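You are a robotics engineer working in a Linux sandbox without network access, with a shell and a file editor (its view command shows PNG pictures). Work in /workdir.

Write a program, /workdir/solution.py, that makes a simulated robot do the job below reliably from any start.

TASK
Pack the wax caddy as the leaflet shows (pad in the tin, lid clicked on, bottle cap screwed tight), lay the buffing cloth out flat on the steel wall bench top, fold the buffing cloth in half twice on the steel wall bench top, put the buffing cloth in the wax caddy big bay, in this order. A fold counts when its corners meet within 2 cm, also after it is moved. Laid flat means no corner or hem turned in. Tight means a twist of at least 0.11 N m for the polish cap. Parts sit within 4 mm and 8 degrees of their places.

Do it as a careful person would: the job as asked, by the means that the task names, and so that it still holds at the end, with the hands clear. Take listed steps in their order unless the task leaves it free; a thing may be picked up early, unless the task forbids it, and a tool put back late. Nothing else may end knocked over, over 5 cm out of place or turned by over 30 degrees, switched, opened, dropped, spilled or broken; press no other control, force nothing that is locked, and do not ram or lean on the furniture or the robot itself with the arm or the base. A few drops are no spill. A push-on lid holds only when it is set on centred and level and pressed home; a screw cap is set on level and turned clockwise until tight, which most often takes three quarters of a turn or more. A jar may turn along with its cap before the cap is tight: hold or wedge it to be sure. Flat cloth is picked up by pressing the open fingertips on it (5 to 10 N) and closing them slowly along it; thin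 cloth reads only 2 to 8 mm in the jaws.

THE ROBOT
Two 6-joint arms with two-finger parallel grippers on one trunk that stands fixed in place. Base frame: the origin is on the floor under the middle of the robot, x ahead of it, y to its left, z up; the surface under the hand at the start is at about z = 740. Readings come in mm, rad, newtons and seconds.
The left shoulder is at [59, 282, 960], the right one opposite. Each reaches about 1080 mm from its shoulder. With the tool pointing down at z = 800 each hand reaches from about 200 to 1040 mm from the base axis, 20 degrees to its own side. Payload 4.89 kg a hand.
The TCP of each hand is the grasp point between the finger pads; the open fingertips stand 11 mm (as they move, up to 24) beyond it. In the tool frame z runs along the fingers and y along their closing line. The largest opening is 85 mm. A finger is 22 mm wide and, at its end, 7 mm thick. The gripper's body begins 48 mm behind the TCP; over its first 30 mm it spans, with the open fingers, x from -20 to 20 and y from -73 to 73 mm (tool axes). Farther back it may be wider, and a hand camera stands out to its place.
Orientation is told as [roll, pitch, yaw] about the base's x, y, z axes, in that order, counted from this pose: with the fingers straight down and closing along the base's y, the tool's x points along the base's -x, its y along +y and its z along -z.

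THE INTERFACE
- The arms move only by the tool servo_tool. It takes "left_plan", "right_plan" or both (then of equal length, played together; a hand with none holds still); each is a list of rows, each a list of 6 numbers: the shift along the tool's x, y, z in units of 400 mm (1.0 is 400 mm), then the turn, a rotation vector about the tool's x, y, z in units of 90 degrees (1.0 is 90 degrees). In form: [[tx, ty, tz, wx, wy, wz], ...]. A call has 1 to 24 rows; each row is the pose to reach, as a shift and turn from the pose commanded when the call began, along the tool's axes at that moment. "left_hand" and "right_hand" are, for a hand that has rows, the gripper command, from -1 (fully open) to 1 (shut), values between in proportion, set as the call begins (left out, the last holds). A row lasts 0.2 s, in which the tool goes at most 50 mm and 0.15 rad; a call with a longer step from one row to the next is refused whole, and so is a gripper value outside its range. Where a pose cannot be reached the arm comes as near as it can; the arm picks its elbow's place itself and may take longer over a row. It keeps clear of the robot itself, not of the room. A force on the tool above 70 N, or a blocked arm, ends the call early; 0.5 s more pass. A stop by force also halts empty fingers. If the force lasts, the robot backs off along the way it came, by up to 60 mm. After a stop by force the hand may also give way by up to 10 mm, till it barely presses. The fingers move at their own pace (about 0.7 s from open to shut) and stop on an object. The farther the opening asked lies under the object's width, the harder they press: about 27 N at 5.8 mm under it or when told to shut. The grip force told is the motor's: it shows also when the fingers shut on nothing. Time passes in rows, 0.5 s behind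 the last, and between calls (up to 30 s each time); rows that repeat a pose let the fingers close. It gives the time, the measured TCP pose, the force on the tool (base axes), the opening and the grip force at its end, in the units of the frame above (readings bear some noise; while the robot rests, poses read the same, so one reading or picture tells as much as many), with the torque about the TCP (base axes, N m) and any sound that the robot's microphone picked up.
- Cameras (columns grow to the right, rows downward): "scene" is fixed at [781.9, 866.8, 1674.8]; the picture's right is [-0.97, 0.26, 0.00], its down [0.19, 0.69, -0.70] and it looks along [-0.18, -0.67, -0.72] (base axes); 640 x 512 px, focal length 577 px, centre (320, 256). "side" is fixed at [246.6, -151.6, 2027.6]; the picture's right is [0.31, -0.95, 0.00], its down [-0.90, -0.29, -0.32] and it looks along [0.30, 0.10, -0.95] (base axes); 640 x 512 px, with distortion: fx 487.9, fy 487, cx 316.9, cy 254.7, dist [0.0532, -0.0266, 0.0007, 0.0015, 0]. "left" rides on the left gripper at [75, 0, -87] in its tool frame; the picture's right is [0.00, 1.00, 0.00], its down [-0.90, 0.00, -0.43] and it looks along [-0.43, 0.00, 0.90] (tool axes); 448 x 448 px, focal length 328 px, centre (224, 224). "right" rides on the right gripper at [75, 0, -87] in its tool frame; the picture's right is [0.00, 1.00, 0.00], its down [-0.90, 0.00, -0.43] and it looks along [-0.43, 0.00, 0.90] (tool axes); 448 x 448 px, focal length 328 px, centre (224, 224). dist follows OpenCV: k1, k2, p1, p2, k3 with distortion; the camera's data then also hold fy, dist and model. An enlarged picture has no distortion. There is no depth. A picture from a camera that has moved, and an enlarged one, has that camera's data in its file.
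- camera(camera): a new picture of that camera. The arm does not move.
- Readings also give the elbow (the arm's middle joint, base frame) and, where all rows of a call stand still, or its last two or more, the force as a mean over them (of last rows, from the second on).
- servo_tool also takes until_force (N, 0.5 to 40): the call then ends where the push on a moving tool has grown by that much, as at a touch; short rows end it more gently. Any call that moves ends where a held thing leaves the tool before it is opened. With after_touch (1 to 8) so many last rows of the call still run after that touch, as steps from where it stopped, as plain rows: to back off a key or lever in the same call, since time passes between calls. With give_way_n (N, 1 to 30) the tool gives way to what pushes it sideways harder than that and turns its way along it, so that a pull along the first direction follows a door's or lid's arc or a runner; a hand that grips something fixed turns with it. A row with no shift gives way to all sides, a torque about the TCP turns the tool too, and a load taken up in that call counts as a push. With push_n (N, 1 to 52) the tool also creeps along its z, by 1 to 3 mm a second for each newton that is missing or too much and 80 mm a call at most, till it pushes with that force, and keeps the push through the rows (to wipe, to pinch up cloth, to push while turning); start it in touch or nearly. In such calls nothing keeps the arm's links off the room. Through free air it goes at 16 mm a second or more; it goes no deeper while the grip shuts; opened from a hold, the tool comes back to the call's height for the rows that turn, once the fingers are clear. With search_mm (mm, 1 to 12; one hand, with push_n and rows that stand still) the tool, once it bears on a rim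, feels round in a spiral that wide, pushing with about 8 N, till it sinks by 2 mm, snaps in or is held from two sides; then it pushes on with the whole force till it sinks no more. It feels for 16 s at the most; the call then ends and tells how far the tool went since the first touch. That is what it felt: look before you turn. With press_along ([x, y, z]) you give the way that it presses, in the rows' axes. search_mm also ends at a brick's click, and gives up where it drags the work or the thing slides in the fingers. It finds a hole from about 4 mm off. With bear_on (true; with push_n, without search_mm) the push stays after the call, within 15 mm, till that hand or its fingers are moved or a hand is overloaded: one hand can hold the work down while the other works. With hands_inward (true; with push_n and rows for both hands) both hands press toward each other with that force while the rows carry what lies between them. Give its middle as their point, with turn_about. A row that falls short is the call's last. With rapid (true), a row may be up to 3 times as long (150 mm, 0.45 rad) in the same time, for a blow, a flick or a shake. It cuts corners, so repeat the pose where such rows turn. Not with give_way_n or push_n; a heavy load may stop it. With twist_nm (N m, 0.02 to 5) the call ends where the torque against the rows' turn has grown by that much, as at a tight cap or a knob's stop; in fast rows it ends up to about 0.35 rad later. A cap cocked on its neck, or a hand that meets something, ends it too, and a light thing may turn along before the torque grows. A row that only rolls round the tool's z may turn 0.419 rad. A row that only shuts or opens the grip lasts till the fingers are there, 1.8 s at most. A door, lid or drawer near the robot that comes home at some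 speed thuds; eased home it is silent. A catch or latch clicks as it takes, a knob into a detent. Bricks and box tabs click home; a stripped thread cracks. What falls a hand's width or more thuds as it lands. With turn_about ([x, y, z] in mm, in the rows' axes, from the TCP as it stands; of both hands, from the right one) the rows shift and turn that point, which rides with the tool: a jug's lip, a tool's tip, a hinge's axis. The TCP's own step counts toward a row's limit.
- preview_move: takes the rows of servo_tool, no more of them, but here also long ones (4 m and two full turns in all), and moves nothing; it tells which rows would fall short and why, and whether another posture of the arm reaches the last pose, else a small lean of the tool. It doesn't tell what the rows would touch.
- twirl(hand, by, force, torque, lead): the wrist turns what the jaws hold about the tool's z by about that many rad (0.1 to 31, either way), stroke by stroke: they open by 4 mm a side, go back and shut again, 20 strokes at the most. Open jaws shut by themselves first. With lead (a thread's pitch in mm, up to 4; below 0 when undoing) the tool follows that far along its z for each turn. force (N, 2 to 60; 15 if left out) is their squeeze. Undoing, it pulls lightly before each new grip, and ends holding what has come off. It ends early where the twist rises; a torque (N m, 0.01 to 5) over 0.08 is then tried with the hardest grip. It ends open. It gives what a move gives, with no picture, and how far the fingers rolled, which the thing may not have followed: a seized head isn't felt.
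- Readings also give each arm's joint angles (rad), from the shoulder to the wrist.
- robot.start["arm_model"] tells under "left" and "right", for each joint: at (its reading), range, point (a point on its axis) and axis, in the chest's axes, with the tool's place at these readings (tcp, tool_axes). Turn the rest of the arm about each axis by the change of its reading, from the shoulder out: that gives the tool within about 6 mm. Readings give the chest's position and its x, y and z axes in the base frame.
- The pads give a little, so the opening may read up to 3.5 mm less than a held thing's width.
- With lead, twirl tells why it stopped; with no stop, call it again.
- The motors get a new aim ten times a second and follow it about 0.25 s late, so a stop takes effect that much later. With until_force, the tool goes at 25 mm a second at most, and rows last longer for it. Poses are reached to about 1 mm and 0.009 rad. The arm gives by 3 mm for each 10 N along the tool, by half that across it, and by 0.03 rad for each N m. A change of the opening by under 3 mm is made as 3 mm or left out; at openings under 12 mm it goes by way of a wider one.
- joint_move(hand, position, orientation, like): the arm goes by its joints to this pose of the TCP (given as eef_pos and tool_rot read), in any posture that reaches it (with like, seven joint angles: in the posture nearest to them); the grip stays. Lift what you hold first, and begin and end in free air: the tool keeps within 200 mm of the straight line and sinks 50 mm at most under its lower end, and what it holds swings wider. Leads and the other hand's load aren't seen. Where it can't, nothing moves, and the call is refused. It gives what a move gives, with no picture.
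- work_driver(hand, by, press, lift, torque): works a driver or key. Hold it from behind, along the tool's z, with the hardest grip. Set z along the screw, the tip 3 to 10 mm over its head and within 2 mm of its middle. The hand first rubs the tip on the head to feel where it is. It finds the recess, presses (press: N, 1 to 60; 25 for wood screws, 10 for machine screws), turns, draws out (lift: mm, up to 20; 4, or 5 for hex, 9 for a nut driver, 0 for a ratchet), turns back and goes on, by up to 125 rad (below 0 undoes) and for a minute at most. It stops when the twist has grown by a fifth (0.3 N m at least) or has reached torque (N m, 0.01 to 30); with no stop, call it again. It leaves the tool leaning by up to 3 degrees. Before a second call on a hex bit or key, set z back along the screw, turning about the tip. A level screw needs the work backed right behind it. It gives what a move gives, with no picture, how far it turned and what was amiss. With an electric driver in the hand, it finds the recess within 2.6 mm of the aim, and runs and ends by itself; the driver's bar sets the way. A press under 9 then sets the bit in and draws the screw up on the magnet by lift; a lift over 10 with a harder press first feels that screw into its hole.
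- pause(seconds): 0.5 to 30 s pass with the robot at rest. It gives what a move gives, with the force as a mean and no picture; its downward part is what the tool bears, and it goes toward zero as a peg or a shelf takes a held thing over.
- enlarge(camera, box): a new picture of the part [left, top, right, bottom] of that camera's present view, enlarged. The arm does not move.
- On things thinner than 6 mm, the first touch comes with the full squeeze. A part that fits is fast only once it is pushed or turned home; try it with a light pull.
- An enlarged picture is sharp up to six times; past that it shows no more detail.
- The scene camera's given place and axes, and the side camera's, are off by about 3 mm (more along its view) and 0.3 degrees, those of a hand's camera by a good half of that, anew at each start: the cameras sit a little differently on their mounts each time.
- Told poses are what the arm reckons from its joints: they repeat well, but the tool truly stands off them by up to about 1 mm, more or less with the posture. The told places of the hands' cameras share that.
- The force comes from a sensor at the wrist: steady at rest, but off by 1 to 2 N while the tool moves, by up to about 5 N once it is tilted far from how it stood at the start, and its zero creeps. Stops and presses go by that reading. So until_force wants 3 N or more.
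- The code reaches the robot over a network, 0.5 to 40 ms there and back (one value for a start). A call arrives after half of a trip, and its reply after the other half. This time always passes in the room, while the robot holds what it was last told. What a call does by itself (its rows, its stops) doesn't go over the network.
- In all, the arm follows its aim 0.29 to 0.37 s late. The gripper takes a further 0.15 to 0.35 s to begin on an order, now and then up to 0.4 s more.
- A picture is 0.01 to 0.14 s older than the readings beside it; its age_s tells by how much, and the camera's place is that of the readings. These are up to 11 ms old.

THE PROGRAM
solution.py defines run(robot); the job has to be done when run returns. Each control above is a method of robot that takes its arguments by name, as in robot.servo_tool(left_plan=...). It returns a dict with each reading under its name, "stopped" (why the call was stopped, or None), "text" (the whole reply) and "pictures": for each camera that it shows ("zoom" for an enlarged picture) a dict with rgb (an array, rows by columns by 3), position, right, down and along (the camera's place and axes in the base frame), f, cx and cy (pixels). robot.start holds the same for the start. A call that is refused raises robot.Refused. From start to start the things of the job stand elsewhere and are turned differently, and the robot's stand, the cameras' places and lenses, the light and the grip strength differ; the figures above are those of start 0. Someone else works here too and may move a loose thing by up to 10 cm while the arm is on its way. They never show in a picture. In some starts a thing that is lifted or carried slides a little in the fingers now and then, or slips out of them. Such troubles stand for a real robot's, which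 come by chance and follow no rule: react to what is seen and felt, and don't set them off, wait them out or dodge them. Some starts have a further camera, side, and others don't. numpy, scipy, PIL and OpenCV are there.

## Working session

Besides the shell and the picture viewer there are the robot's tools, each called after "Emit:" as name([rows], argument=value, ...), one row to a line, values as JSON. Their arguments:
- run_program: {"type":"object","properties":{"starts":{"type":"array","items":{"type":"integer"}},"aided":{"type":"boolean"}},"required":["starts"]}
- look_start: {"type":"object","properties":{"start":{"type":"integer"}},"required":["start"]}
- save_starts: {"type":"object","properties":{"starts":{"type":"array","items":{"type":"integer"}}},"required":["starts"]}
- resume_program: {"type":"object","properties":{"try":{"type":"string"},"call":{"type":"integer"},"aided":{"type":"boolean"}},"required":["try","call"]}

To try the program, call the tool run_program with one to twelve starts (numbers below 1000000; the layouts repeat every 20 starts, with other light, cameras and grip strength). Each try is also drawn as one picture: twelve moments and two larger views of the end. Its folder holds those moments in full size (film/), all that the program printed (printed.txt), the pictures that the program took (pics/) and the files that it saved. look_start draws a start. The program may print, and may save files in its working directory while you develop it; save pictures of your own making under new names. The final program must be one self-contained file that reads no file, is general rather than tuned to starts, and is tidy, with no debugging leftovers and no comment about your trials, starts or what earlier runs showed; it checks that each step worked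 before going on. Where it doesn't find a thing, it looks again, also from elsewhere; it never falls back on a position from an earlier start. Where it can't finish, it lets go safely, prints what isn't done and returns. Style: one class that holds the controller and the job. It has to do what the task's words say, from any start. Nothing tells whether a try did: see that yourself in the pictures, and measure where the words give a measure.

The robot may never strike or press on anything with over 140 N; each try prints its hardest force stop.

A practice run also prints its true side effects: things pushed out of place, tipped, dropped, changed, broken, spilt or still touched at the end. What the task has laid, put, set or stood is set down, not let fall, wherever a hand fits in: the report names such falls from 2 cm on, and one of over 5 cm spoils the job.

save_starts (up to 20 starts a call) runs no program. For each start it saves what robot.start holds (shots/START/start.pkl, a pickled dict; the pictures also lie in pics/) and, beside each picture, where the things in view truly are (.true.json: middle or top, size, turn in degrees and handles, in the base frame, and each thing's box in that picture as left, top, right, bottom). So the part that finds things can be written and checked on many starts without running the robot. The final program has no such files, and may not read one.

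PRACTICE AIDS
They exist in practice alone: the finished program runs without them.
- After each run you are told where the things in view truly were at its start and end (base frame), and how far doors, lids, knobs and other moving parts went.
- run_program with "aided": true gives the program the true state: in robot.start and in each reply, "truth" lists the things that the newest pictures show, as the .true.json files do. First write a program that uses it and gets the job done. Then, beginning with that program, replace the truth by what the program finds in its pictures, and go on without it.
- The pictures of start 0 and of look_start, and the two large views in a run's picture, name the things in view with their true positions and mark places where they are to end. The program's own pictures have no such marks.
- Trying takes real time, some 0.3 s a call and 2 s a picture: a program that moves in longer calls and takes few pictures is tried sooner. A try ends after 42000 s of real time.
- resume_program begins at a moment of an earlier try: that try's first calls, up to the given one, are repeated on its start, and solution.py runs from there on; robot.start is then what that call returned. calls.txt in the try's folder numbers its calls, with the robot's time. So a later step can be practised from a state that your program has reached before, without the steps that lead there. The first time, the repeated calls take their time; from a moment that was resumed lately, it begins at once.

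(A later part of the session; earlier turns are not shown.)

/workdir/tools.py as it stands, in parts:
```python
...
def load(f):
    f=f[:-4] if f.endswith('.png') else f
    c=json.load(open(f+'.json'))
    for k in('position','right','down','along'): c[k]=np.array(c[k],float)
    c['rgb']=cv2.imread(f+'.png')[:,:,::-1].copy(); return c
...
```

```bash
cd /workdir && cat exps/head2.py; echo -------; cat exps/fold2_carry.py; echo ------; cat tools.py montage.py lg.py mock.py; echo; cat shots/0/pics/000_scene.true.json | head -c 5000
```

```text
def cloth_points(s,pic):
    im=cv2.GaussianBlur(pic['rgb'],(3,3),0).astype(int); m=(im[...,2]-im[...,1]>18)&(im[...,0]-im[...,1]>4)&(im[...,2]>1.25*im[...,1])&(im[...,0]>1.12*im[...,1])
    n,lab,st,_=cv2.connectedComponentsWithStats(m.astype(np.uint8)); m=lab==1+np.argmax(st[1:,4])
    v,u=np.nonzero(m); return s.unproject(pic,np.c_[u,v],742)
def eye(s,xy,dx,dy,H):
    p=np.array([0,0,0,-np.arctan2(dy,H),.235+np.arctan2(dx,H),0]); p[:3]=np.array([xy[0]+dx,xy[1]+dy,740+H])-s.axes(p)@[75,0,-87]; return p
def shot(s,hand,name,xy,half):
    R=s.axes(s.pose(hand)); cam=dict(position=s.pose(hand)[:3]+R@[75,0,-87],right=R@[0,1,0],down=R@[-.902,0,-.431],along=R@[-.431,0,.902],f=328,cx=224,cy=224)
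    c=s.project(cam,[*xy,740]); r=min(223,half*328/np.linalg.norm(cam['position']-[*xy,740])); c=np.clip(c,r,448-r)
    pic=s.picture(hand,[c[0]-r,c[1]-r,c[0]+r,c[1]+r]); s.keep(name,pic); return pic
def look(s,name,xy,hand='left',multi=True,half=230):
    other='right' if hand=='left' else 'left'
    s.fly({hand:[s.raised(hand,900),eye(s,xy,0,0,520)],other:[s.raised(other,900),s.at([450,380*SIDE[other]],1000,0)]},{hand:85})
    P=cloth_points(s,shot(s,hand,name+'_0',xy,half+60)); c=(P.min(0)+P.max(0))/2
    if multi:
        for i,(dx,dy) in enumerate([(-190,0),(0,-190),(190,0),(0,190)]):
            s.fly({hand:[eye(s,c,dx,dy,410)]}); shot(s,hand,f'{name}_{i+1}',c,half)
    return P,s.corners(name)
def held(s,hands): return all(s.opening(h)>.7 for h in hands)
def touch(s,spots,g,n=7):
    s.fly({h:[s.at(xy,max(900,min(s.pose(h)[2],950)),yaw),s.at(xy,820,yaw)] for h,(xy,yaw) in spots.items()},{h:g for h in spots})
    s.follow({h:[s.at(xy,744+s.tip(g),yaw)] for h,(xy,yaw) in spots.items()},step=25)
    s.stand({h:g for h in spots},rows=3,push_n=n)
def pinch(s,spots,g):
    touch(s,spots,g); s.log('spots',{h:(xy.round(),round(float(np.degrees(y)))) for h,(xy,y) in spots.items()},g)
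    s.stand({h:0 for h in spots},rows=2,push_n=7); s.say('shut')
    if held(s,spots): return True
    s.stand({h:g for h in spots},rows=2,push_n=4); s.follow({h:[s.raised(h,830)] for h in spots},step=25); return False
def rot(v,a): return np.array([[np.cos(a),-np.sin(a)],[np.sin(a),np.cos(a)]])@v
def ang(v): return np.arctan2(v[1],v[0])
def tilted(s,tipxy,tipz,yaw,towards,tilt):
    """fingertips at the point, fingers leaning so that they point towards this horizontal direction"""
    R=Rotation.from_rotvec(np.array([towards[1],-towards[0],0])*tilt)*Rotation.from_euler('z',yaw)
    e=R.as_euler('xyz'); e[2]=yaw+s.wrap(e[2]-yaw)
    return np.array([*(np.array([*tipxy,tipz])-R.apply([0,0,-24.3])),*e])
def exposure(s,P,C):
    out=[]
    for c in C:
        d=np.linalg.norm(P-c[:2],axis=1); dens=max(1,(np.linalg.norm(P-P.mean(0),axis=1)<20).sum())
        f=(d<20).sum()/dens; b=s.unit(P[d<35].mean(0)-c[:2]) if (d<35).any() else np.array([1.,0])
        out.append((abs(f-.25)+max(0,c[2]-742)/60,b))
    return out
def order(a,b):
    k=lambda l,r:np.sum((l-ARM_BASE['left'])**2)+np.sum((r-ARM_BASE['right'])**2)
    return k(a,b)<k(b,a)
def spread(s,P,C,kind,yc):
    E=exposure(s,P,C); far=lambda i:max(0,120-np.linalg.norm(C[i,:2]-C[(i+1)%4,:2]))/50
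    i=min(range(4),key=lambda i:E[i][0]+E[(i+1)%4][0]+far(i)); j=(i+1)%4
    if not order(C[i,:2],C[j,:2]): i,j=j,i
    s.log('expo',[round(float(e[0]),2) for e in E],'pair',i,j,kind)
    a,b=C[i,:2],C[j,:2]; u=s.unit(a-b); n=np.array([u[1],-u[0]]); sg=1 if n@(E[i][1]+E[j][1])>0 else -1
    g=36; A,B=(16,30) if kind[0]=='P' else (30,12)
    spots={}
    for h,k in (('left',i),('right',j)):
        bis=E[k][1]; inward=rot(bis,-SIDE[h]*sg*np.pi/4); body=rot(bis,SIDE[h]*sg*np.pi/4)
        turn=ang(u)-np.pi/2; turn+=s.wrap(ang(body*sg)-turn)
        spots[h]=(C[k,:2]+inward*A+body*B,turn-(SIDE[h]*np.pi/2 if kind[0]=='P' else 0))
    if not pinch(s,spots,g): return None
    yaw={h:-SIDE[h]*np.pi/2 if kind[0]=='P' else 0 for h in HANDS}
    mid=(spots['left'][0]+spots['right'][0])/2; d=max(135,np.linalg.norm(spots['left'][0]-spots['right'][0])*.95); t0=s.wrap(ang(u)-np.pi/2)
    x0=s.bench[0]+60 if sg>0 else s.bench[0]-360
    def both(x,z,d,tilt=0): return {h:tilted(s,[x,yc+SIDE[h]*d/2],z,yaw[h],[-sg,0],tilt) for h in HANDS}
    up=[{h:s.at(mid+(np.array([s.bench[0]-150,yc])-mid)*f+rot([0,SIDE[h]*d/2],t0*(1-f)),z,yaw[h]+(spots[h][1]-yaw[h])*(1-f)) for h in HANDS} for f,z in ((0,860),(0,1060),(.33,1090),(.67,1090),(1,1090))]
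    s.follow({h:[w[h] for w in up] for h in HANDS},step=40); s.say('lifted')
    if held(s,HANDS):
        s.follow({h:[p] for h,p in both(s.bench[0]-150,1066,300).items()},step=5,until_force=3); s.say('taut')
    d=np.linalg.norm(s.pose('left')[:2]-s.pose('right')[:2]); s.log('width',d); d-=8
    t=.45 if kind=='Pt' else 0
    way=[both(x0,1066,d),both(x0,990,d),both(x0-sg*280,790,d,t),both(x0-sg*340,770,d,t),both(x0-sg*340,748 if t else 741,d,t)]
    s.follow({h:[w[h] for w in way] for h in HANDS},step=35); s.say('laid')
    if kind=='Pt':
        s.follow({h:[p] for h,p in both(x0-sg*352,756,d,t).items()},grips={h:30 for h in HANDS},step=4)
    else:
        s.stand({h:g+4 for h in HANDS},rows=3,push_n=5); s.say('open')
        sh={h:np.array([0,SIDE[h]*(g/2+5),0,0,0,0]) if kind=='Q' else np.array([-sg*(g/2+5),SIDE[h]*4,0,0,0,0]) for h in HANDS}
        s.follow({h:[s.pose(h)+sh[h]] for h in HANDS},step=6,push_n=5); s.say('spread')
    s.follow({h:[s.raised(h,830)] for h in HANDS},step=25)
    return np.array([x0-sg*210,yc]),sg
def haul(s,P,C,sg):
    """press on the trailing corners and drag back"""
    ends={h:P[np.argmax(P@[sg,SIDE[h]])] for h in HANDS}
    touch(s,{h:(ends[h]-np.array([sg,SIDE[h]])*20,0) for h in HANDS},10,5); s.say('on')
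    s.follow({h:[s.pose(h)+[sg*110,SIDE[h]*3,0,0,0,0]] for h in HANDS},step=12,push_n=5); s.say('hauled')
    s.follow({h:[s.raised(h,830)] for h in HANDS},step=25)
-------
def cloth_points(s,pic):
    im=cv2.GaussianBlur(pic['rgb'],(3,3),0).astype(int); m=(im[...,2]-im[...,1]>18)&(im[...,0]-im[...,1]>4)&(im[...,2]>1.25*im[...,1])&(im[...,0]>1.12*im[...,1])
    n,lab,st,_=cv2.connectedComponentsWithStats(m.astype(np.uint8)); m=lab==1+np.argmax(st[1:,4])
    v,u=np.nonzero(m); return s.unproject(pic,np.c_[u,v],742)
def eye(s,xy,dx,dy,H):
    p=np.array([0,0,0,-np.arctan2(dy,H),.235+np.arctan2(dx,H),0]); p[:3]=np.array([xy[0]+dx,xy[1]+dy,740+H])-s.axes(p)@[75,0,-87]; return p
def shot(s,hand,name,xy,half):
    R=s.axes(s.pose(hand)); cam=dict(position=s.pose(hand)[:3]+R@[75,0,-87],right=R@[0,1,0],down=R@[-.902,0,-.431],along=R@[-.431,0,.902],f=328,cx=224,cy=224)
    c=s.project(cam,[*xy,740]); r=min(223,half*328/np.linalg.norm(cam['position']-[*xy,740])); c=np.clip(c,r,448-r)
    pic=s.picture(hand,[c[0]-r,c[1]-r,c[0]+r,c[1]+r]); s.keep(name,pic); return pic
def look(s,name,xy,hand='left',multi=True,half=230):
    other='right' if hand=='left' else 'left'
    s.fly({hand:[s.raised(hand,900),eye(s,xy,0,0,520)],other:[s.raised(other,900),s.at([450,380*SIDE[other]],1000,0)]},{hand:85})
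    P=cloth_points(s,shot(s,hand,name+'_0',xy,half+60)); c=(P.min(0)+P.max(0))/2
    if multi:
        for i,(dx,dy) in enumerate([(-190,0),(0,-190),(190,0),(0,190)]):
            s.fly({hand:[eye(s,c,dx,dy,410)]}); shot(s,hand,f'{name}_{i+1}',c,half)
    return P,s.corners(name)
def held(s,hands): return all(s.opening(h)>.7 for h in hands)
def touch(s,spots,g,n=7):
    s.fly({h:[s.at(xy,max(900,min(s.pose(h)[2],950)),yaw),s.at(xy,820,yaw)] for h,(xy,yaw) in spots.items()},{h:g for h in spots})
    s.follow({h:[s.at(xy,744+s.tip(g),yaw)] for h,(xy,yaw) in spots.items()},step=25)
    s.stand({h:g for h in spots},rows=3,push_n=n)
def pinch(s,spots,g):
    touch(s,spots,g); s.log('spots',{h:(xy.round(),round(float(np.degrees(y)))) for h,(xy,y) in spots.items()},g)
    s.stand({h:0 for h in spots},rows=2,push_n=7); s.say('shut')
    if held(s,spots): return True
    s.stand({h:g for h in spots},rows=2,push_n=4); s.follow({h:[s.raised(h,830)] for h in spots},step=25); return False
def rot(v,a): return np.array([[np.cos(a),-np.sin(a)],[np.sin(a),np.cos(a)]])@v
def ang(v): return np.arctan2(v[1],v[0])
def tilted(s,tipxy,tipz,yaw,towards,tilt):
    """fingertips at the point, fingers leaning so that they point towards this horizontal direction"""
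    R=Rotation.from_rotvec(np.array([towards[1],-towards[0],0])*tilt)*Rotation.from_euler('z',yaw)
    e=R.as_euler('xyz'); e[2]=yaw+s.wrap(e[2]-yaw)
    return np.array([*(np.array([*tipxy,tipz])-R.apply([0,0,-24.3])),*e])
def exposure(s,P,C):
    out=[]
    for c in C:
        d=np.linalg.norm(P-c[:2],axis=1); dens=max(1,(np.linalg.norm(P-P.mean(0),axis=1)<20).sum())
        f=(d<20).sum()/dens; b=s.unit(P[d<35].mean(0)-c[:2]) if (d<35).any() else np.array([1.,0])
        out.append((abs(f-.25)+max(0,c[2]-742)/60,b))
    return out
def order(a,b):
    k=lambda l,r:np.sum((l-ARM_BASE['left'])**2)+np.sum((r-ARM_BASE['right'])**2)
    return k(a,b)<k(b,a)
def spread(s,P,C,kind,yc):
    E=exposure(s,P,C); far=lambda i:max(0,120-np.linalg.norm(C[i,:2]-C[(i+1)%4,:2]))/50
    i=min(range(4),key=lambda i:E[i][0]+E[(i+1)%4][0]+far(i)); j=(i+1)%4
    if not order(C[i,:2],C[j,:2]): i,j=j,i
    s.log('expo',[round(float(e[0]),2) for e in E],'pair',i,j,kind)
    a,b=C[i,:2],C[j,:2]; u=s.unit(a-b); n=np.array([u[1],-u[0]]); sg=1 if n@(E[i][1]+E[j][1])>0 else -1
    g=36; A,B=(16,30) if kind[0]=='P' else (30,12)
    spots={}
    for h,k in (('left',i),('right',j)):
        bis=E[k][1]; inward=rot(bis,-SIDE[h]*sg*np.pi/4); body=rot(bis,SIDE[h]*sg*np.pi/4)
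        turn=ang(u)-np.pi/2; turn+=s.wrap(ang(body*sg)-turn)
        spots[h]=(C[k,:2]+inward*A+body*B,turn-(SIDE[h]*np.pi/2 if kind[0]=='P' else 0))
    if not pinch(s,spots,g): return None
    yaw={h:-SIDE[h]*np.pi/2 if kind[0]=='P' else 0 for h in HANDS}
    mid=(spots['left'][0]+spots['right'][0])/2; d=max(135,np.linalg.norm(spots['left'][0]-spots['right'][0])*.95); t0=s.wrap(ang(u)-np.pi/2)
    x0=s.bench[0]+60 if sg>0 else s.bench[0]-360
    def both(x,z,d,tilt=0): return {h:tilted(s,[x,yc+SIDE[h]*d/2],z,yaw[h],[-sg,0],tilt) for h in HANDS}
    up=[{h:s.at(mid+(np.array([s.bench[0]-150,yc])-mid)*f+rot([0,SIDE[h]*d/2],t0*(1-f)),z,yaw[h]+(spots[h][1]-yaw[h])*(1-f)) for h in HANDS} for f,z in ((0,860),(0,1060),(.33,1090),(.67,1090),(1,1090))]
    s.follow({h:[w[h] for w in up] for h in HANDS},step=40); s.say('lifted')
    if held(s,HANDS):
        s.follow({h:[p] for h,p in both(s.bench[0]-150,1066,300).items()},step=5,until_force=3); s.say('taut')
    d=np.linalg.norm(s.pose('left')[:2]-s.pose('right')[:2]); s.log('width',d); d-=8
    t=.45 if kind=='Pt' else 0
    way=[both(x0,1066,d),both(x0,990,d),both(x0-sg*280,790,d,t),both(x0-sg*340,770,d,t),both(x0-sg*340,748 if t else 741,d,t)]
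    s.follow({h:[w[h] for w in way] for h in HANDS},step=35); s.say('laid')
    if kind=='Pt':
        s.follow({h:[p] for h,p in both(x0-sg*352,756,d,t).items()},grips={h:30 for h in HANDS},step=4)
    else:
        s.stand({h:g+4 for h in HANDS},rows=3,push_n=5); s.say('open')
        sh={h:np.array([0,SIDE[h]*(g/2+5),0,0,0,0]) if kind=='Q' else np.array([-sg*(g/2+5),SIDE[h]*4,0,0,0,0]) for h in HANDS}
        s.follow({h:[s.pose(h)+sh[h]] for h in HANDS},step=6,push_n=5); s.say('spread')
    s.follow({h:[s.raised(h,830)] for h in HANDS},step=25)
    return np.array([x0-sg*210,yc]),sg
def haul(s,P,C,sg):
    """press on the trailing corners and drag back"""
    ends={h:P[np.argmax(P@[sg,SIDE[h]])] for h in HANDS}
    touch(s,{h:(ends[h]-np.array([sg,SIDE[h]])*20,0) for h in HANDS},10,5); s.say('on')
    s.follow({h:[s.pose(h)+[sg*110,SIDE[h]*3,0,0,0,0]] for h in HANDS},step=12,push_n=5); s.say('hauled')
    s.follow({h:[s.raised(h,830)] for h in HANDS},step=25)
def spreadof(C): return round(float(max(np.linalg.norm(a-b) for a in C for b in C)))
def run(robot):
    s=Dev(robot); s.picture('left'); C=s.corners('f1'); c=C[:,:2].mean(0); g=54
    a,b=c,c-[0,150]
    spots={'left':(a-[0,16],-np.pi/2),'right':(b+[0,8],np.pi/2)}; mid=(spots['left'][0]+spots['right'][0])/2; d=127
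    pinch(s,spots,g); s.picture('scene'); s.corners('pinched')
    L=150-g/2; fw=np.array([-1.,0]); tilt=.4
    def both(c,z,tl=0): return {h:tilted(s,c+[0,SIDE[h]*d/2],z,-SIDE[h]*np.pi/2,-fw,tl) for h in HANDS}
    end=mid+fw*(95-g/2); st=end-fw*(L+110)
    way=[both(mid,740+L+25),both(st,740+L+25),both(st+fw*25,740+L-5),both(st+fw*130,740+L*.4,tilt),both(end-fw*25,765,tilt),both(end,750,tilt)]
    s.follow({h:[w[h] for w in way] for h in HANDS},step=25); s.say('folded')
    s.stand({h:24 for h in HANDS})
    s.follow({h:[s.pose(h)+[*(fw*12),25,0,0,0],s.pose(h)+[*(fw*12),80,0,0,0]] for h in HANDS},step=20)
    P,C=look(s,'f2',mid,'right',half=140,multi=False); s.log('spread',spreadof(C))
    y=(P[:,1].min()+P[:,1].max())/2; x=P[abs(P[:,1]-y)<15,0].min(); g,B=50,14
    if not pinch(s,{'right':(np.array([x+B,y]),-np.pi/2)},g): return
    s.picture('scene'); s.corners('pinched')
    bay=np.array([641,-430]); end=bay+[0,-50]; fw=np.array([0,-1.]); L=115
    T=lambda q,z,tl=0:tilted(s,q,z,0,-fw,tl)
    s.move('right',s.raised('right',920),T(end-fw*230,896),step=25); s.picture('scene'); s.corners('hang')
    s.move('right',T(end-fw*180,870),T(end-fw*60,805,.3),T(end-fw*15,775,.3),T(end,757,.3),step=25); s.say('in bay'); s.picture('scene'); s.corners('in')
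    s.stand({'right':26}); s.move('right',s.pose('right')+[*(fw*10),25,0,0,0],s.pose('right')+[*(fw*10),90,0,0,0],step=20)
    P,C=look(s,'f3',bay,'right',half=150,multi=False); s.log('spread',spreadof(C))
------
import json,cv2,numpy as np,glob
from montage import montage
def load(f):
    f=f[:-4] if f.endswith('.png') else f
    c=json.load(open(f+'.json'))
    for k in('position','right','down','along'): c[k]=np.array(c[k],float)
    c['rgb']=cv2.imread(f+'.png')[:,:,::-1].copy(); return c
def project(c,P):
    d=np.asarray(P,float)-c['position']; z=d@c['along']
    return np.stack([c['cx']+c['f']*(d@c['right'])/z,c['cy']+c['f']*(d@c['down'])/z],-1)
def ortho(c,cx,cy,half,z,res,off=0.5):
    """picture up = +x, left = +y"""
    g=np.arange(-half,half,res)+res/2
    X,Y=np.meshgrid(cx-g,cy-g,indexing='ij')
    uv=project(c,np.stack([X,Y,np.full_like(X,z)],-1)).astype(np.float32)-off
    return cv2.remap(c['rgb'],uv[...,0],uv[...,1],cv2.INTER_CUBIC)
def unproject(c,uv,z):
    uv=np.asarray(uv,float)
    d=c['along']+((uv[...,:1]-c['cx'])*c['right']+(uv[...,1:]-c['cy'])*c['down'])/c['f']
    return c['position']+d*((z-c['position'][2])/d[...,2:])
def last(): return sorted(glob.glob('runs/*'))[-1]
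import sys,cv2,numpy as np
def montage(files,out,cols,w=None,labels=None):
    ims=[cv2.imread(f) if isinstance(f,str) else f for f in files]
    if w: ims=[cv2.resize(i,(w,int(i.shape[0]*w/i.shape[1])),interpolation=cv2.INTER_AREA if w<i.shape[1] else cv2.INTER_CUBIC) for i in ims]
    H=max(i.shape[0] for i in ims);W=max(i.shape[1] for i in ims)
    rows=(len(ims)+cols-1)//cols
    M=np.zeros((rows*H,cols*W,3),np.uint8)
    for k,i in enumerate(ims):
        r,c=divmod(k,cols); M[r*H:r*H+i.shape[0],c*W:c*W+i.shape[1]]=i
        l=labels[k] if labels else (files[k].split('/')[-1] if isinstance(files[k],str) else str(k))
        cv2.putText(M,str(l),(c*W+4,r*H+16),0,0.5,(0,0,0),3);cv2.putText(M,str(l),(c*W+4,r*H+16),0,0.5,(0,255,255),1)
    cv2.imwrite(out,M)
if __name__=='__main__':
    montage(sys.argv[4:],sys.argv[1],int(sys.argv[2]),int(sys.argv[3]) or None)
import sys,re
d=sys.argv[1]
for k in sys.argv[3:]:
    print('==',k)
    for l in open(f'runs/{d}_start{k}/log.txt'):
        if re.search(sys.argv[2],l):
            l=re.sub(r'^\[ *\d+ +([\d.]+)\]',lambda m:str(int(float(m.group(1)))),l.rstrip()); l=re.sub(r' F\[[^]]*\]','',l); l=re.sub(r'(\d)\.\d([,\]])',r'\1\2',l); l=l.replace('array(','').replace('.]','').replace(', ',',')
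            print(l[:200])
"""crude offline smoke test: rows are checked and followed, pictures are the start's"""
import pickle,json,sys,runpy,os,numpy as np,copy
from scipy.spatial.transform import Rotation as R
D=np.diag([-1.,1,-1])
class Robot:
    class Refused(Exception): pass
    def __init__(s,k):
        s.start=pickle.load(open(f'/workdir/shots/{k}/start.pkl','rb')); T={}
        for c in s.start['pictures']:
            for t in json.load(open(f'/workdir/shots/{k}/pics/000_{c}.true.json'))['things']: T[t['name']]=t
        s.start['truth']=list(T.values()); s.st={k:copy.deepcopy(v) for k,v in s.start.items() if k!='pictures'}; s.n=0
    def out(s,**k):
        for t in s.st['truth']:
            if 'lies_open' in t and s.n>90: t['lies_open']=1
        s.n+=1; return {**copy.deepcopy(s.st),'pictures':{},**k}
    def camera(s,camera): return s.out(pictures={camera:s.start['pictures'][camera]})
    def enlarge(s,camera,box): return s.out(pictures={'zoom':s.start['pictures'][camera]})
    def pause(s,seconds): s.st['t']+=seconds; return s.out()
    def servo_tool(s,**k):
        n=0
        for h in('left','right'):
            rows=k.get(h+'_plan')
            if h+'_hand' in k: assert rows and -1<=k[h+'_hand']<=1; s.st[h+'_opening']=max(2.,(1-k[h+'_hand'])*42.5)
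            if not rows: continue
            n=len(rows); assert 1<=n<=24
            p0=np.array(s.st[h+'_eef_pos']); R0=R.from_euler('xyz',s.st[h+'_tool_rot']).as_matrix()@D; prev=np.zeros(6); m=3 if k.get('rapid') else 1
            for r in np.array(rows):
                a=(R.from_rotvec(prev[3:]*np.pi/2).inv()*R.from_rotvec(r[3:]*np.pi/2)).magnitude()
                assert np.linalg.norm(r[:3]-prev[:3])*400<=50*m,('step',r,prev)
                assert a<=.15*m or (a<=.419 and not np.any(r[:5])),('turn',a); prev=r
            s.st[h+'_eef_pos']=[round(float(v),1) for v in p0+R0@r[:3]*400]
            s.st[h+'_tool_rot']=R.from_matrix(R0@R.from_rotvec(r[3:]*np.pi/2).as_matrix()@D).as_euler('xyz').tolist()
            ray=np.array(s.st[h+'_eef_pos'][:2])-[60,420 if h=='left' else -420]; sd=1 if h=='left' else -1
            s.st[h+'_joint angles'][0]=-sd*(np.arctan2(ray[1],ray[0])+sd*np.arcsin(min(1,134/np.linalg.norm(ray))))
        s.st['t']+=n*.2+.5; return s.out()
os.makedirs('/tmp/mock',exist_ok=True); os.chdir('/tmp/mock'); os.system('rm -f log.txt')
r=Robot(int(sys.argv[1]) if len(sys.argv)>1 else 0); runpy.run_path('/workdir/solution.py')['run'](r); print('mock ok',r.n,'calls',round(r.st['t']),'s')

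{"time_s": 0.0, "things": [{"name": "paste wax tin", "centre": [597.0, 390.0, 759.0], "size": [56.0, 56.0, 38.0], "yaw": 129.0, "tilt": 0, "foot_top_z": [740.0, 778.0], "box": [335, 394, 368, 433]}, {"name": "polish bottle", "centre": [530.0, 265.0, 784.0], "size": [38.0, 38.0, 89.0], "yaw": 117.0, "tilt": 0, "foot_top_z": [740.0, 829.0], "box": [355, 321, 377, 361]}, {"name": "detail brush", "centre": [672.0, 163.0, 778.0], "size": [27.0, 27.0, 76.0], "yaw": -102.0, "tilt": 0, "foot_top_z": [740.0, 816.0], "box": [273, 300, 288, 333]}, {"name": "applicator pad", "centre": [622.0, -25.0, 748.0], "size": [44.0, 44.0, 16.0], "yaw": 128.0, "tilt": 0, "foot_top_z": [740.0, 756.0], "box": [275, 247, 295, 264]}, {"name": "wax tin lid", "centre": [555.0, 167.0, 752.0], "size": [58.0, 58.0, 24.0], "yaw": 110.0, "tilt": 0, "foot_top_z": [740.0, 764.0], "box": [324, 300, 352, 328]}, {"name": "polish cap", "centre": [729.0, 4.0, 748.0], "size": [25.0, 25.0, 17.0], "yaw": -41.0, "tilt": 0, "foot_top_z": [740.0, 757.0], "box": [233, 267, 246, 281]}, {"name": "buffing cloth", "centre": [817.0, 313.0, 755.0], "corners": [[905.0, 299.0, 758.0], [848.0, 402.0, 753.0], [709.0, 301.0, 748.0], [752.0, 184.0, 750.0]], "top_z": 804.0, "own_corners": [[843.0, 354.0, 741.0], [905.0, 299.0, 758.0], [734.0, 218.0, 742.0], [780.0, 389.0, 741.0]], "lies_open": 0.3, "box": [168, 341, 279, 458]}, {"name": "steel wall bench top", "top": [680.0, -45.0, 740.0], "size": [1190.0, 780.0], "yaw": -90.0}, {"name": "wax caddy big bay", "top": [691.0, -380.0, 744.0], "size": [212.0, 212.0], "yaw": -90.0}, {"name": "wax caddy", "centre": [730.0, -380.0, 755.0], "size": [222.0, 300.0, 30.0], "yaw": -90.0, "tilt": 0, "foot_top_z": [740.0, 770.0], "box": [152, 131, 279, 206]}, {"name": "leaflet", "centre": [936.0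, -19.0, 873.0], "size": [420.0, 193.0, 265.0], "yaw": -93.0, "tilt": 0, "foot_top_z": [740.0, 1005.0], "box": [70, 131, 194, 379]}]}
```

View /workdir/m1.png

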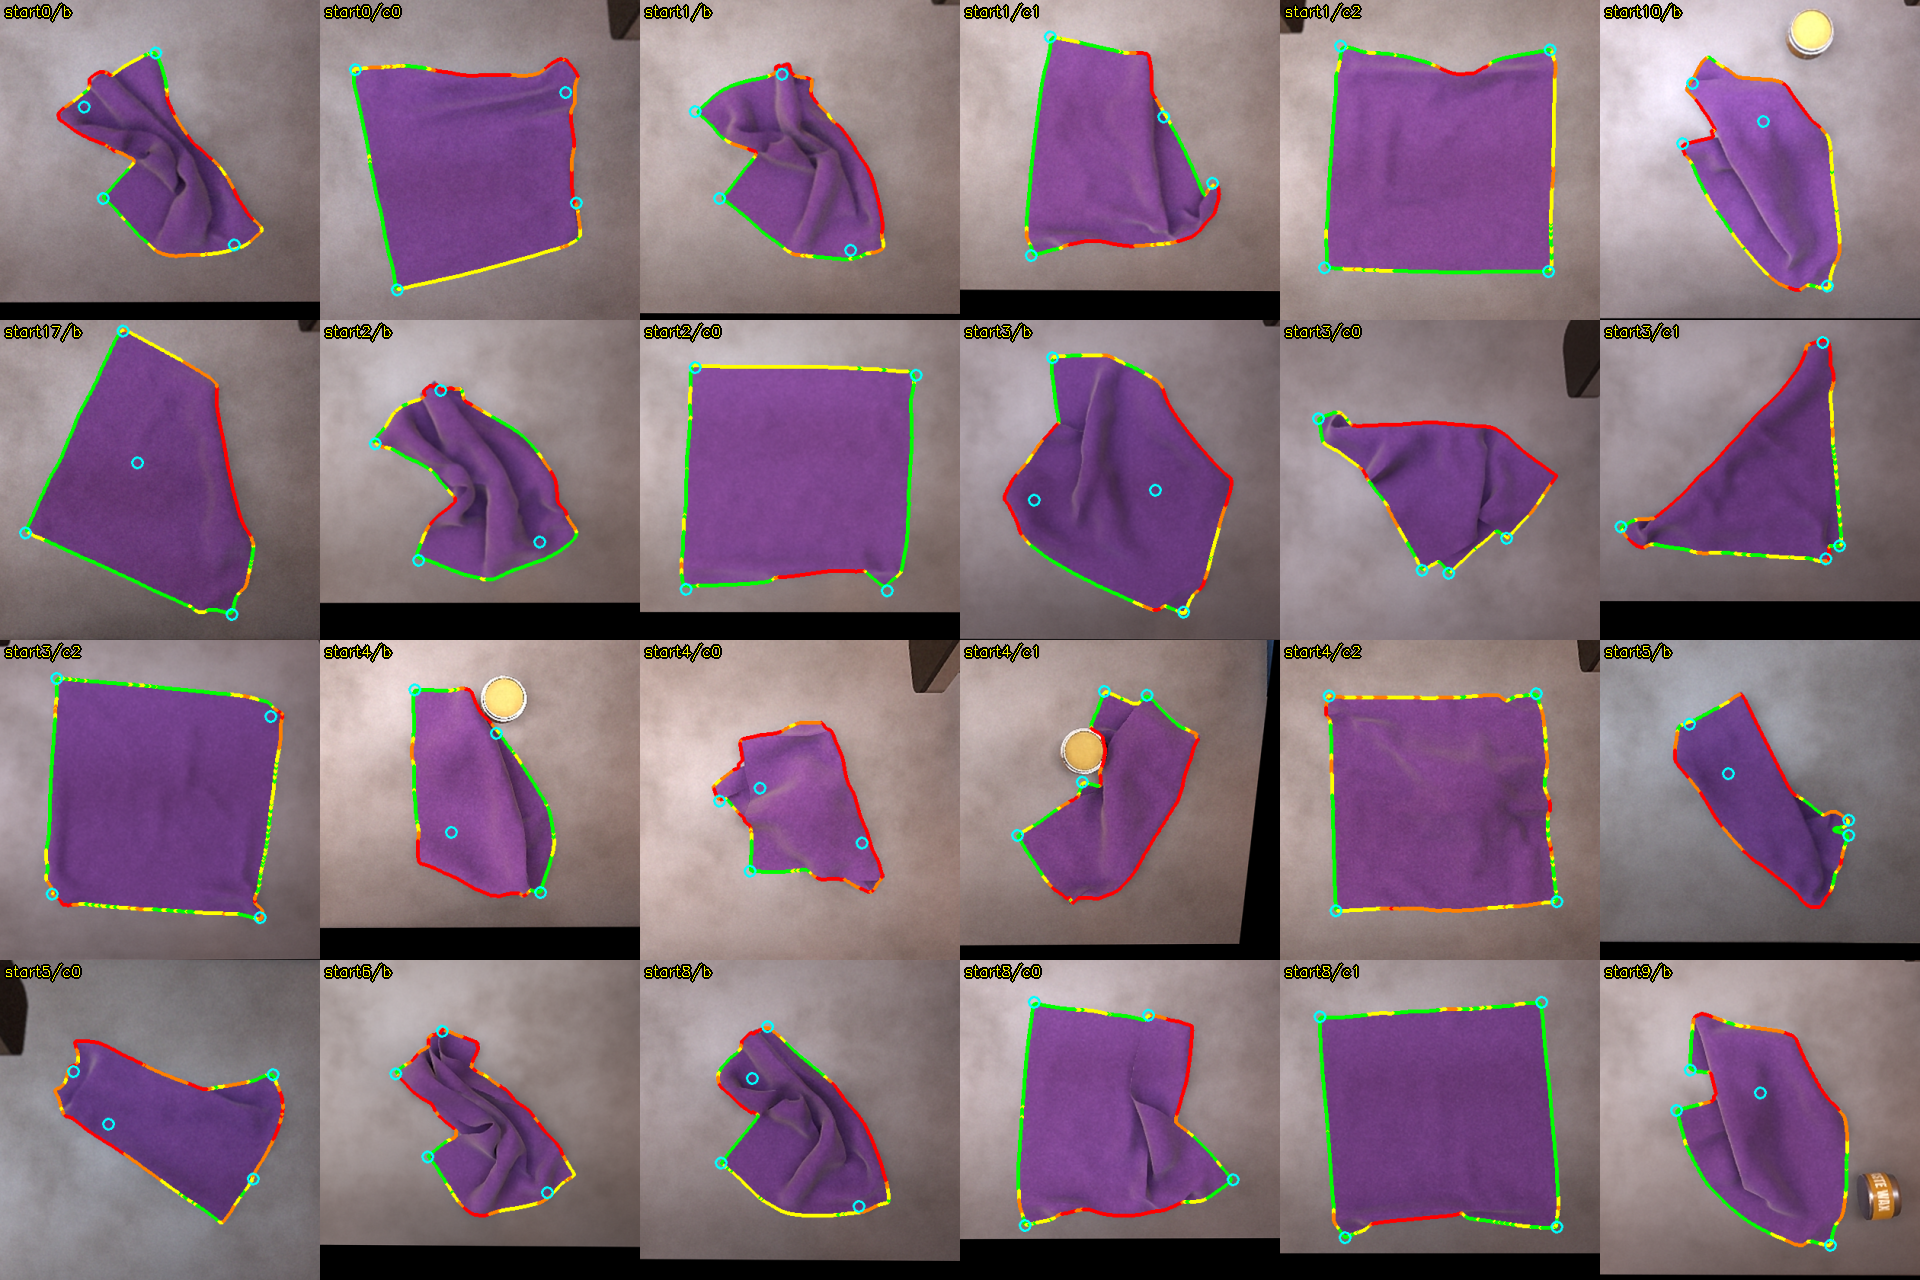

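View /workdir/start0/pics/000_scene.png

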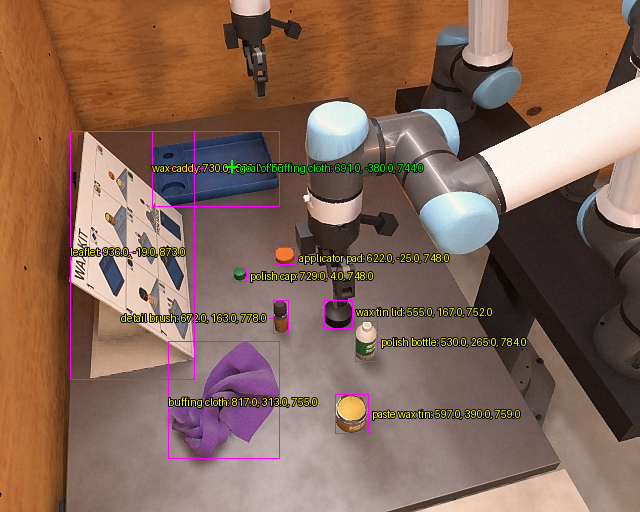

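```bash
cd /workdir && cat > lay.py <<'E'
import json,glob,numpy as np
def truth(k):
    T={}
    for f in glob.glob(f'shots/{k}/pics/*.true.json'):
        for t in json.load(open(f))['things']: T[t['name']]=t
    return T
N=['paste wax tin','applicator pad','wax tin lid','polish bottle','polish cap','detail brush']
if __name__=='__main__':
  for k in range(20):
    T=truth(k); b=np.array(T['steel wall bench top']['top'][:2]); L=T['leaflet']; c=np.array(T['wax caddy']['centre'][:2]); lc=np.array(L['centre'][:2]); a=np.radians(L['yaw']+90)
    R=np.array([[np.cos(a),np.sin(a)],[-np.sin(a),np.cos(a)]])
    def d(p):
        q=R@(np.array(p[:2])-lc); return np.round([-q[0]-96.5,abs(q[1])-210]).astype(int).tolist()
    P={n:np.array(T[n]['centre'][:2]) for n in N if n in T}
    md=min((np.linalg.norm(P[a_]-P[b_])-T[a_]['size'][0]/2-T[b_]['size'][0]/2,a_[-4:],b_[-4:]) for a_ in P for b_ in P if a_<b_)
    near=min((max(d(p)),n[-4:]) for n,p in P.items())
    print(k,b,'leaf',lc-b,L['yaw'],'well',d(c+[111,65.5]),'part',near,'gap',round(md[0]),md[1:], 'far',[int(np.linalg.norm(p-[60,-420])) for p in P.values()],'cad',T['wax caddy']['yaw'], 'rel',np.min([p-b for p in P.values()],0),np.max([p-b for p in P.values()],0))
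E
python3 lay.py; python3 -c "
import cv2;print(cv2.imread('runs/014_start0/b_0.png').shape)"; ls runs/004_start0 runs/004_start0/pics | head -60
```

```text
0 [680. -45.] leaf [256.  26.] -93.0 well [-17, 90] part (111, ' cap') gap 53 ('ttle', ' lid') far [971, 686, 767, 830, 792, 845] cad -90.0 rel [-150.   20.] [ 49. 435.]
1 [630. -45.] leaf [270.  29.] -89.0 well [18, 87] part (210, ' pad') gap 40 (' cap', ' lid') far [703, 808, 861, 905, 791, 846] cad -90.0 rel [-207.  197.] [-40. 406.]
(448, 448, 3)
runs/004_start0:
calls.txt
film
film.png
pics
printed.txt
solution.py

runs/004_start0/pics:
000_left.json
000_left.png
000_right.json
000_right.png
000_scene.json
000_scene.png
000_side.json
000_side.png
030_zoom.json
030_zoom.png
037_right.json
037_right.png
045_right.json
045_right.png
058_right.json
058_right.png
064_right.json
064_right.png
069_right.json
069_right.png
076_right.json
076_right.png
082_right.json
082_right.png
090_right.json
090_right.png
096_right.json
096_right.png
101_right.json
101_right.pngTraceback (most recent call last):
  File "/workdir/lay.py", line 10, in <module>
    T=truth(k); b=np.array(T['steel wall bench top']['top'][:2]); L=T['leaflet']; c=np.array(T['wax caddy']['centre'][:2]); lc=np.array(L['centre'][:2]); a=np.radians(L['yaw']+90)
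                                                                    ~^^^^^^^^^^^
KeyError: 'leaflet'
```

```bash
cd /workdir && sed -i "s/    T=truth(k); b=/    T=truth(k)\n    if 'leaflet' not in T or 'wax caddy' not in T: print(k,'missing',list(T)); continue\n    b=/" lay.py && python3 lay.py; python3 montage.py m1.png 5 380 runs/004_start0/pics/0[3-9]*_right.png runs/004_start0/pics/10*_right.png runs/004_start0/pics/030_zoom.png
```

```text
0 [680. -45.] leaf [256.  26.] -93.0 well [-17, 90] part (111, ' cap') gap 53 ('ttle', ' lid') far [971, 686, 767, 830, 792, 845] cad -90.0 rel [-150.   20.] [ 49. 435.]
1 [630. -45.] leaf [270.  29.] -89.0 well [18, 87] part (210, ' pad') gap 40 (' cap', ' lid') far [703, 808, 861, 905, 791, 846] cad -90.0 rel [-207.  197.] [-40. 406.]
2 missing ['paste wax tin', 'polish bottle', 'detail brush', 'applicator pad', 'wax tin lid', 'polish cap', 'buffing cloth', 'steel wall bench top', 'wax caddy big bay', 'wax caddy']
3 missing ['paste wax tin', 'polish bottle', 'detail brush', 'applicator pad', 'wax tin lid', 'polish cap', 'buffing cloth', 'steel wall bench top', 'wax caddy big bay', 'wax caddy']
4 [580.   5.] leaf [277.  46.] -92.0 well [8, 109] part (104, ' lid') gap 57 (' pad', ' tin') far [617, 641, 782, 880, 740, 773] cad -90.0 rel [-171.   30.] [ 78. 329.]
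5 [680. -45.] leaf [273.  58.] -92.0 well [4, 121] part (59, ' pad') gap 50 ('rush', 'ttle') far [1006, 836, 697, 925, 677, 906] cad -90.0 rel [-221.   23.] [116. 431.]
6 [580. -45.] leaf [291.  11.] -91.0 well [29, 73] part (125, ' tin') gap 65 (' cap', ' lid') far [720, 677, 796, 671, 841, 971] cad -90.0 rel [-276.   39.] [ 70. 440.]
7 missing ['paste wax tin', 'polish bottle', 'detail brush', 'applicator pad', 'wax tin lid', 'polish cap', 'buffing cloth', 'steel wall bench top', 'wax caddy big bay']
8 [580.  55.] leaf [248.  27.] -85.0 well [16, 78] part (102, ' lid') gap 77 (' pad', 'rush') far [893, 697, 827, 672, 1027, 704] cad -90.0 rel [-267.   41.] [ 39. 476.]
9 [630. -95.] leaf [253.  44.] -100.0 well [-60, 115] part (177, ' pad') gap 95 (' pad', 'rush') far [517, 697, 520, 993, 805, 705] cad -90.0 rel [-281.    2.] [-15. 510.]
10 [580. -45.] leaf [283.  45.] -84.0 well [58, 90] part (160, ' tin') gap 45 ('rush', 'ttle') far [667, 680, 525, 915, 813, 990] cad -90.0 rel [-278.    5.] [ 29. 460.]
11 [ 630. -145.] leaf [267.  45.] -98.0 well [-35, 116] part (119, ' cap') gap 78 (' pad', 'rush') far [475, 773, 598, 903, 657, 718] cad -90.0 rel [-296.  -28.] [ 39. 444.]
12 [680. -95.] leaf [229.   6.] -89.0 well [-24, 64] part (125, ' pad') gap 33 ('rush', ' tin') far [797, 732, 539, 756, 641, 831] cad -90.0 rel [-176.  -65.] [  7. 338.]
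13 [680. -45.] leaf [254.  11.] -92.0 well [-13, 74] part (108, ' cap') gap 49 (' tin', ' lid') far [569, 873, 673, 698, 840, 1061] cad -90.0 rel [-224.   34.] [ 53. 529.]
14 [580. -45.] leaf [202.  18.] -90.0 well [-56, 78] part (156, ' pad') gap 57 ('rush', ' cap') far [988, 784, 600, 703, 647, 645] cad -90.0 rel [-210.    2.] [ -8. 471.]
15 missing ['paste wax tin', 'polish bottle', 'detail brush', 'applicator pad', 'wax tin lid', 'polish cap', 'buffing cloth', 'steel wall bench top', 'wax caddy big bay', 'wax caddy']
16 [580.   5.] leaf [225.  21.] -92.0 well [-43, 83] part (130, ' pad') gap 45 ('rush', ' tin') far [607, 741, 629, 843, 705, 688] cad -90.0 rel [-190.   28.] [  1. 348.]
17 [580. -45.] leaf [279.  60.] -95.0 well [-8, 129] part (202, 'rush') gap 71 (' cap', ' lid') far [694, 620, 716, 601, 807, 613] cad -90.0 rel [-265.  -10.] [-27. 316.]
18 missing ['paste wax tin', 'polish bottle', 'detail brush', 'applicator pad', 'wax tin lid', 'polish cap', 'buffing cloth', 'steel wall bench top', 'wax caddy big bay', 'wax caddy']
19 [580. -45.] leaf [258.  56.] -95.0 well [-28, 123] part (72, ' pad') gap 81 ('rush', 'ttle') far [733, 768, 635, 644, 991, 747] cad -90.0 rel [-245.  -11.] [ 92. 495.]
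```

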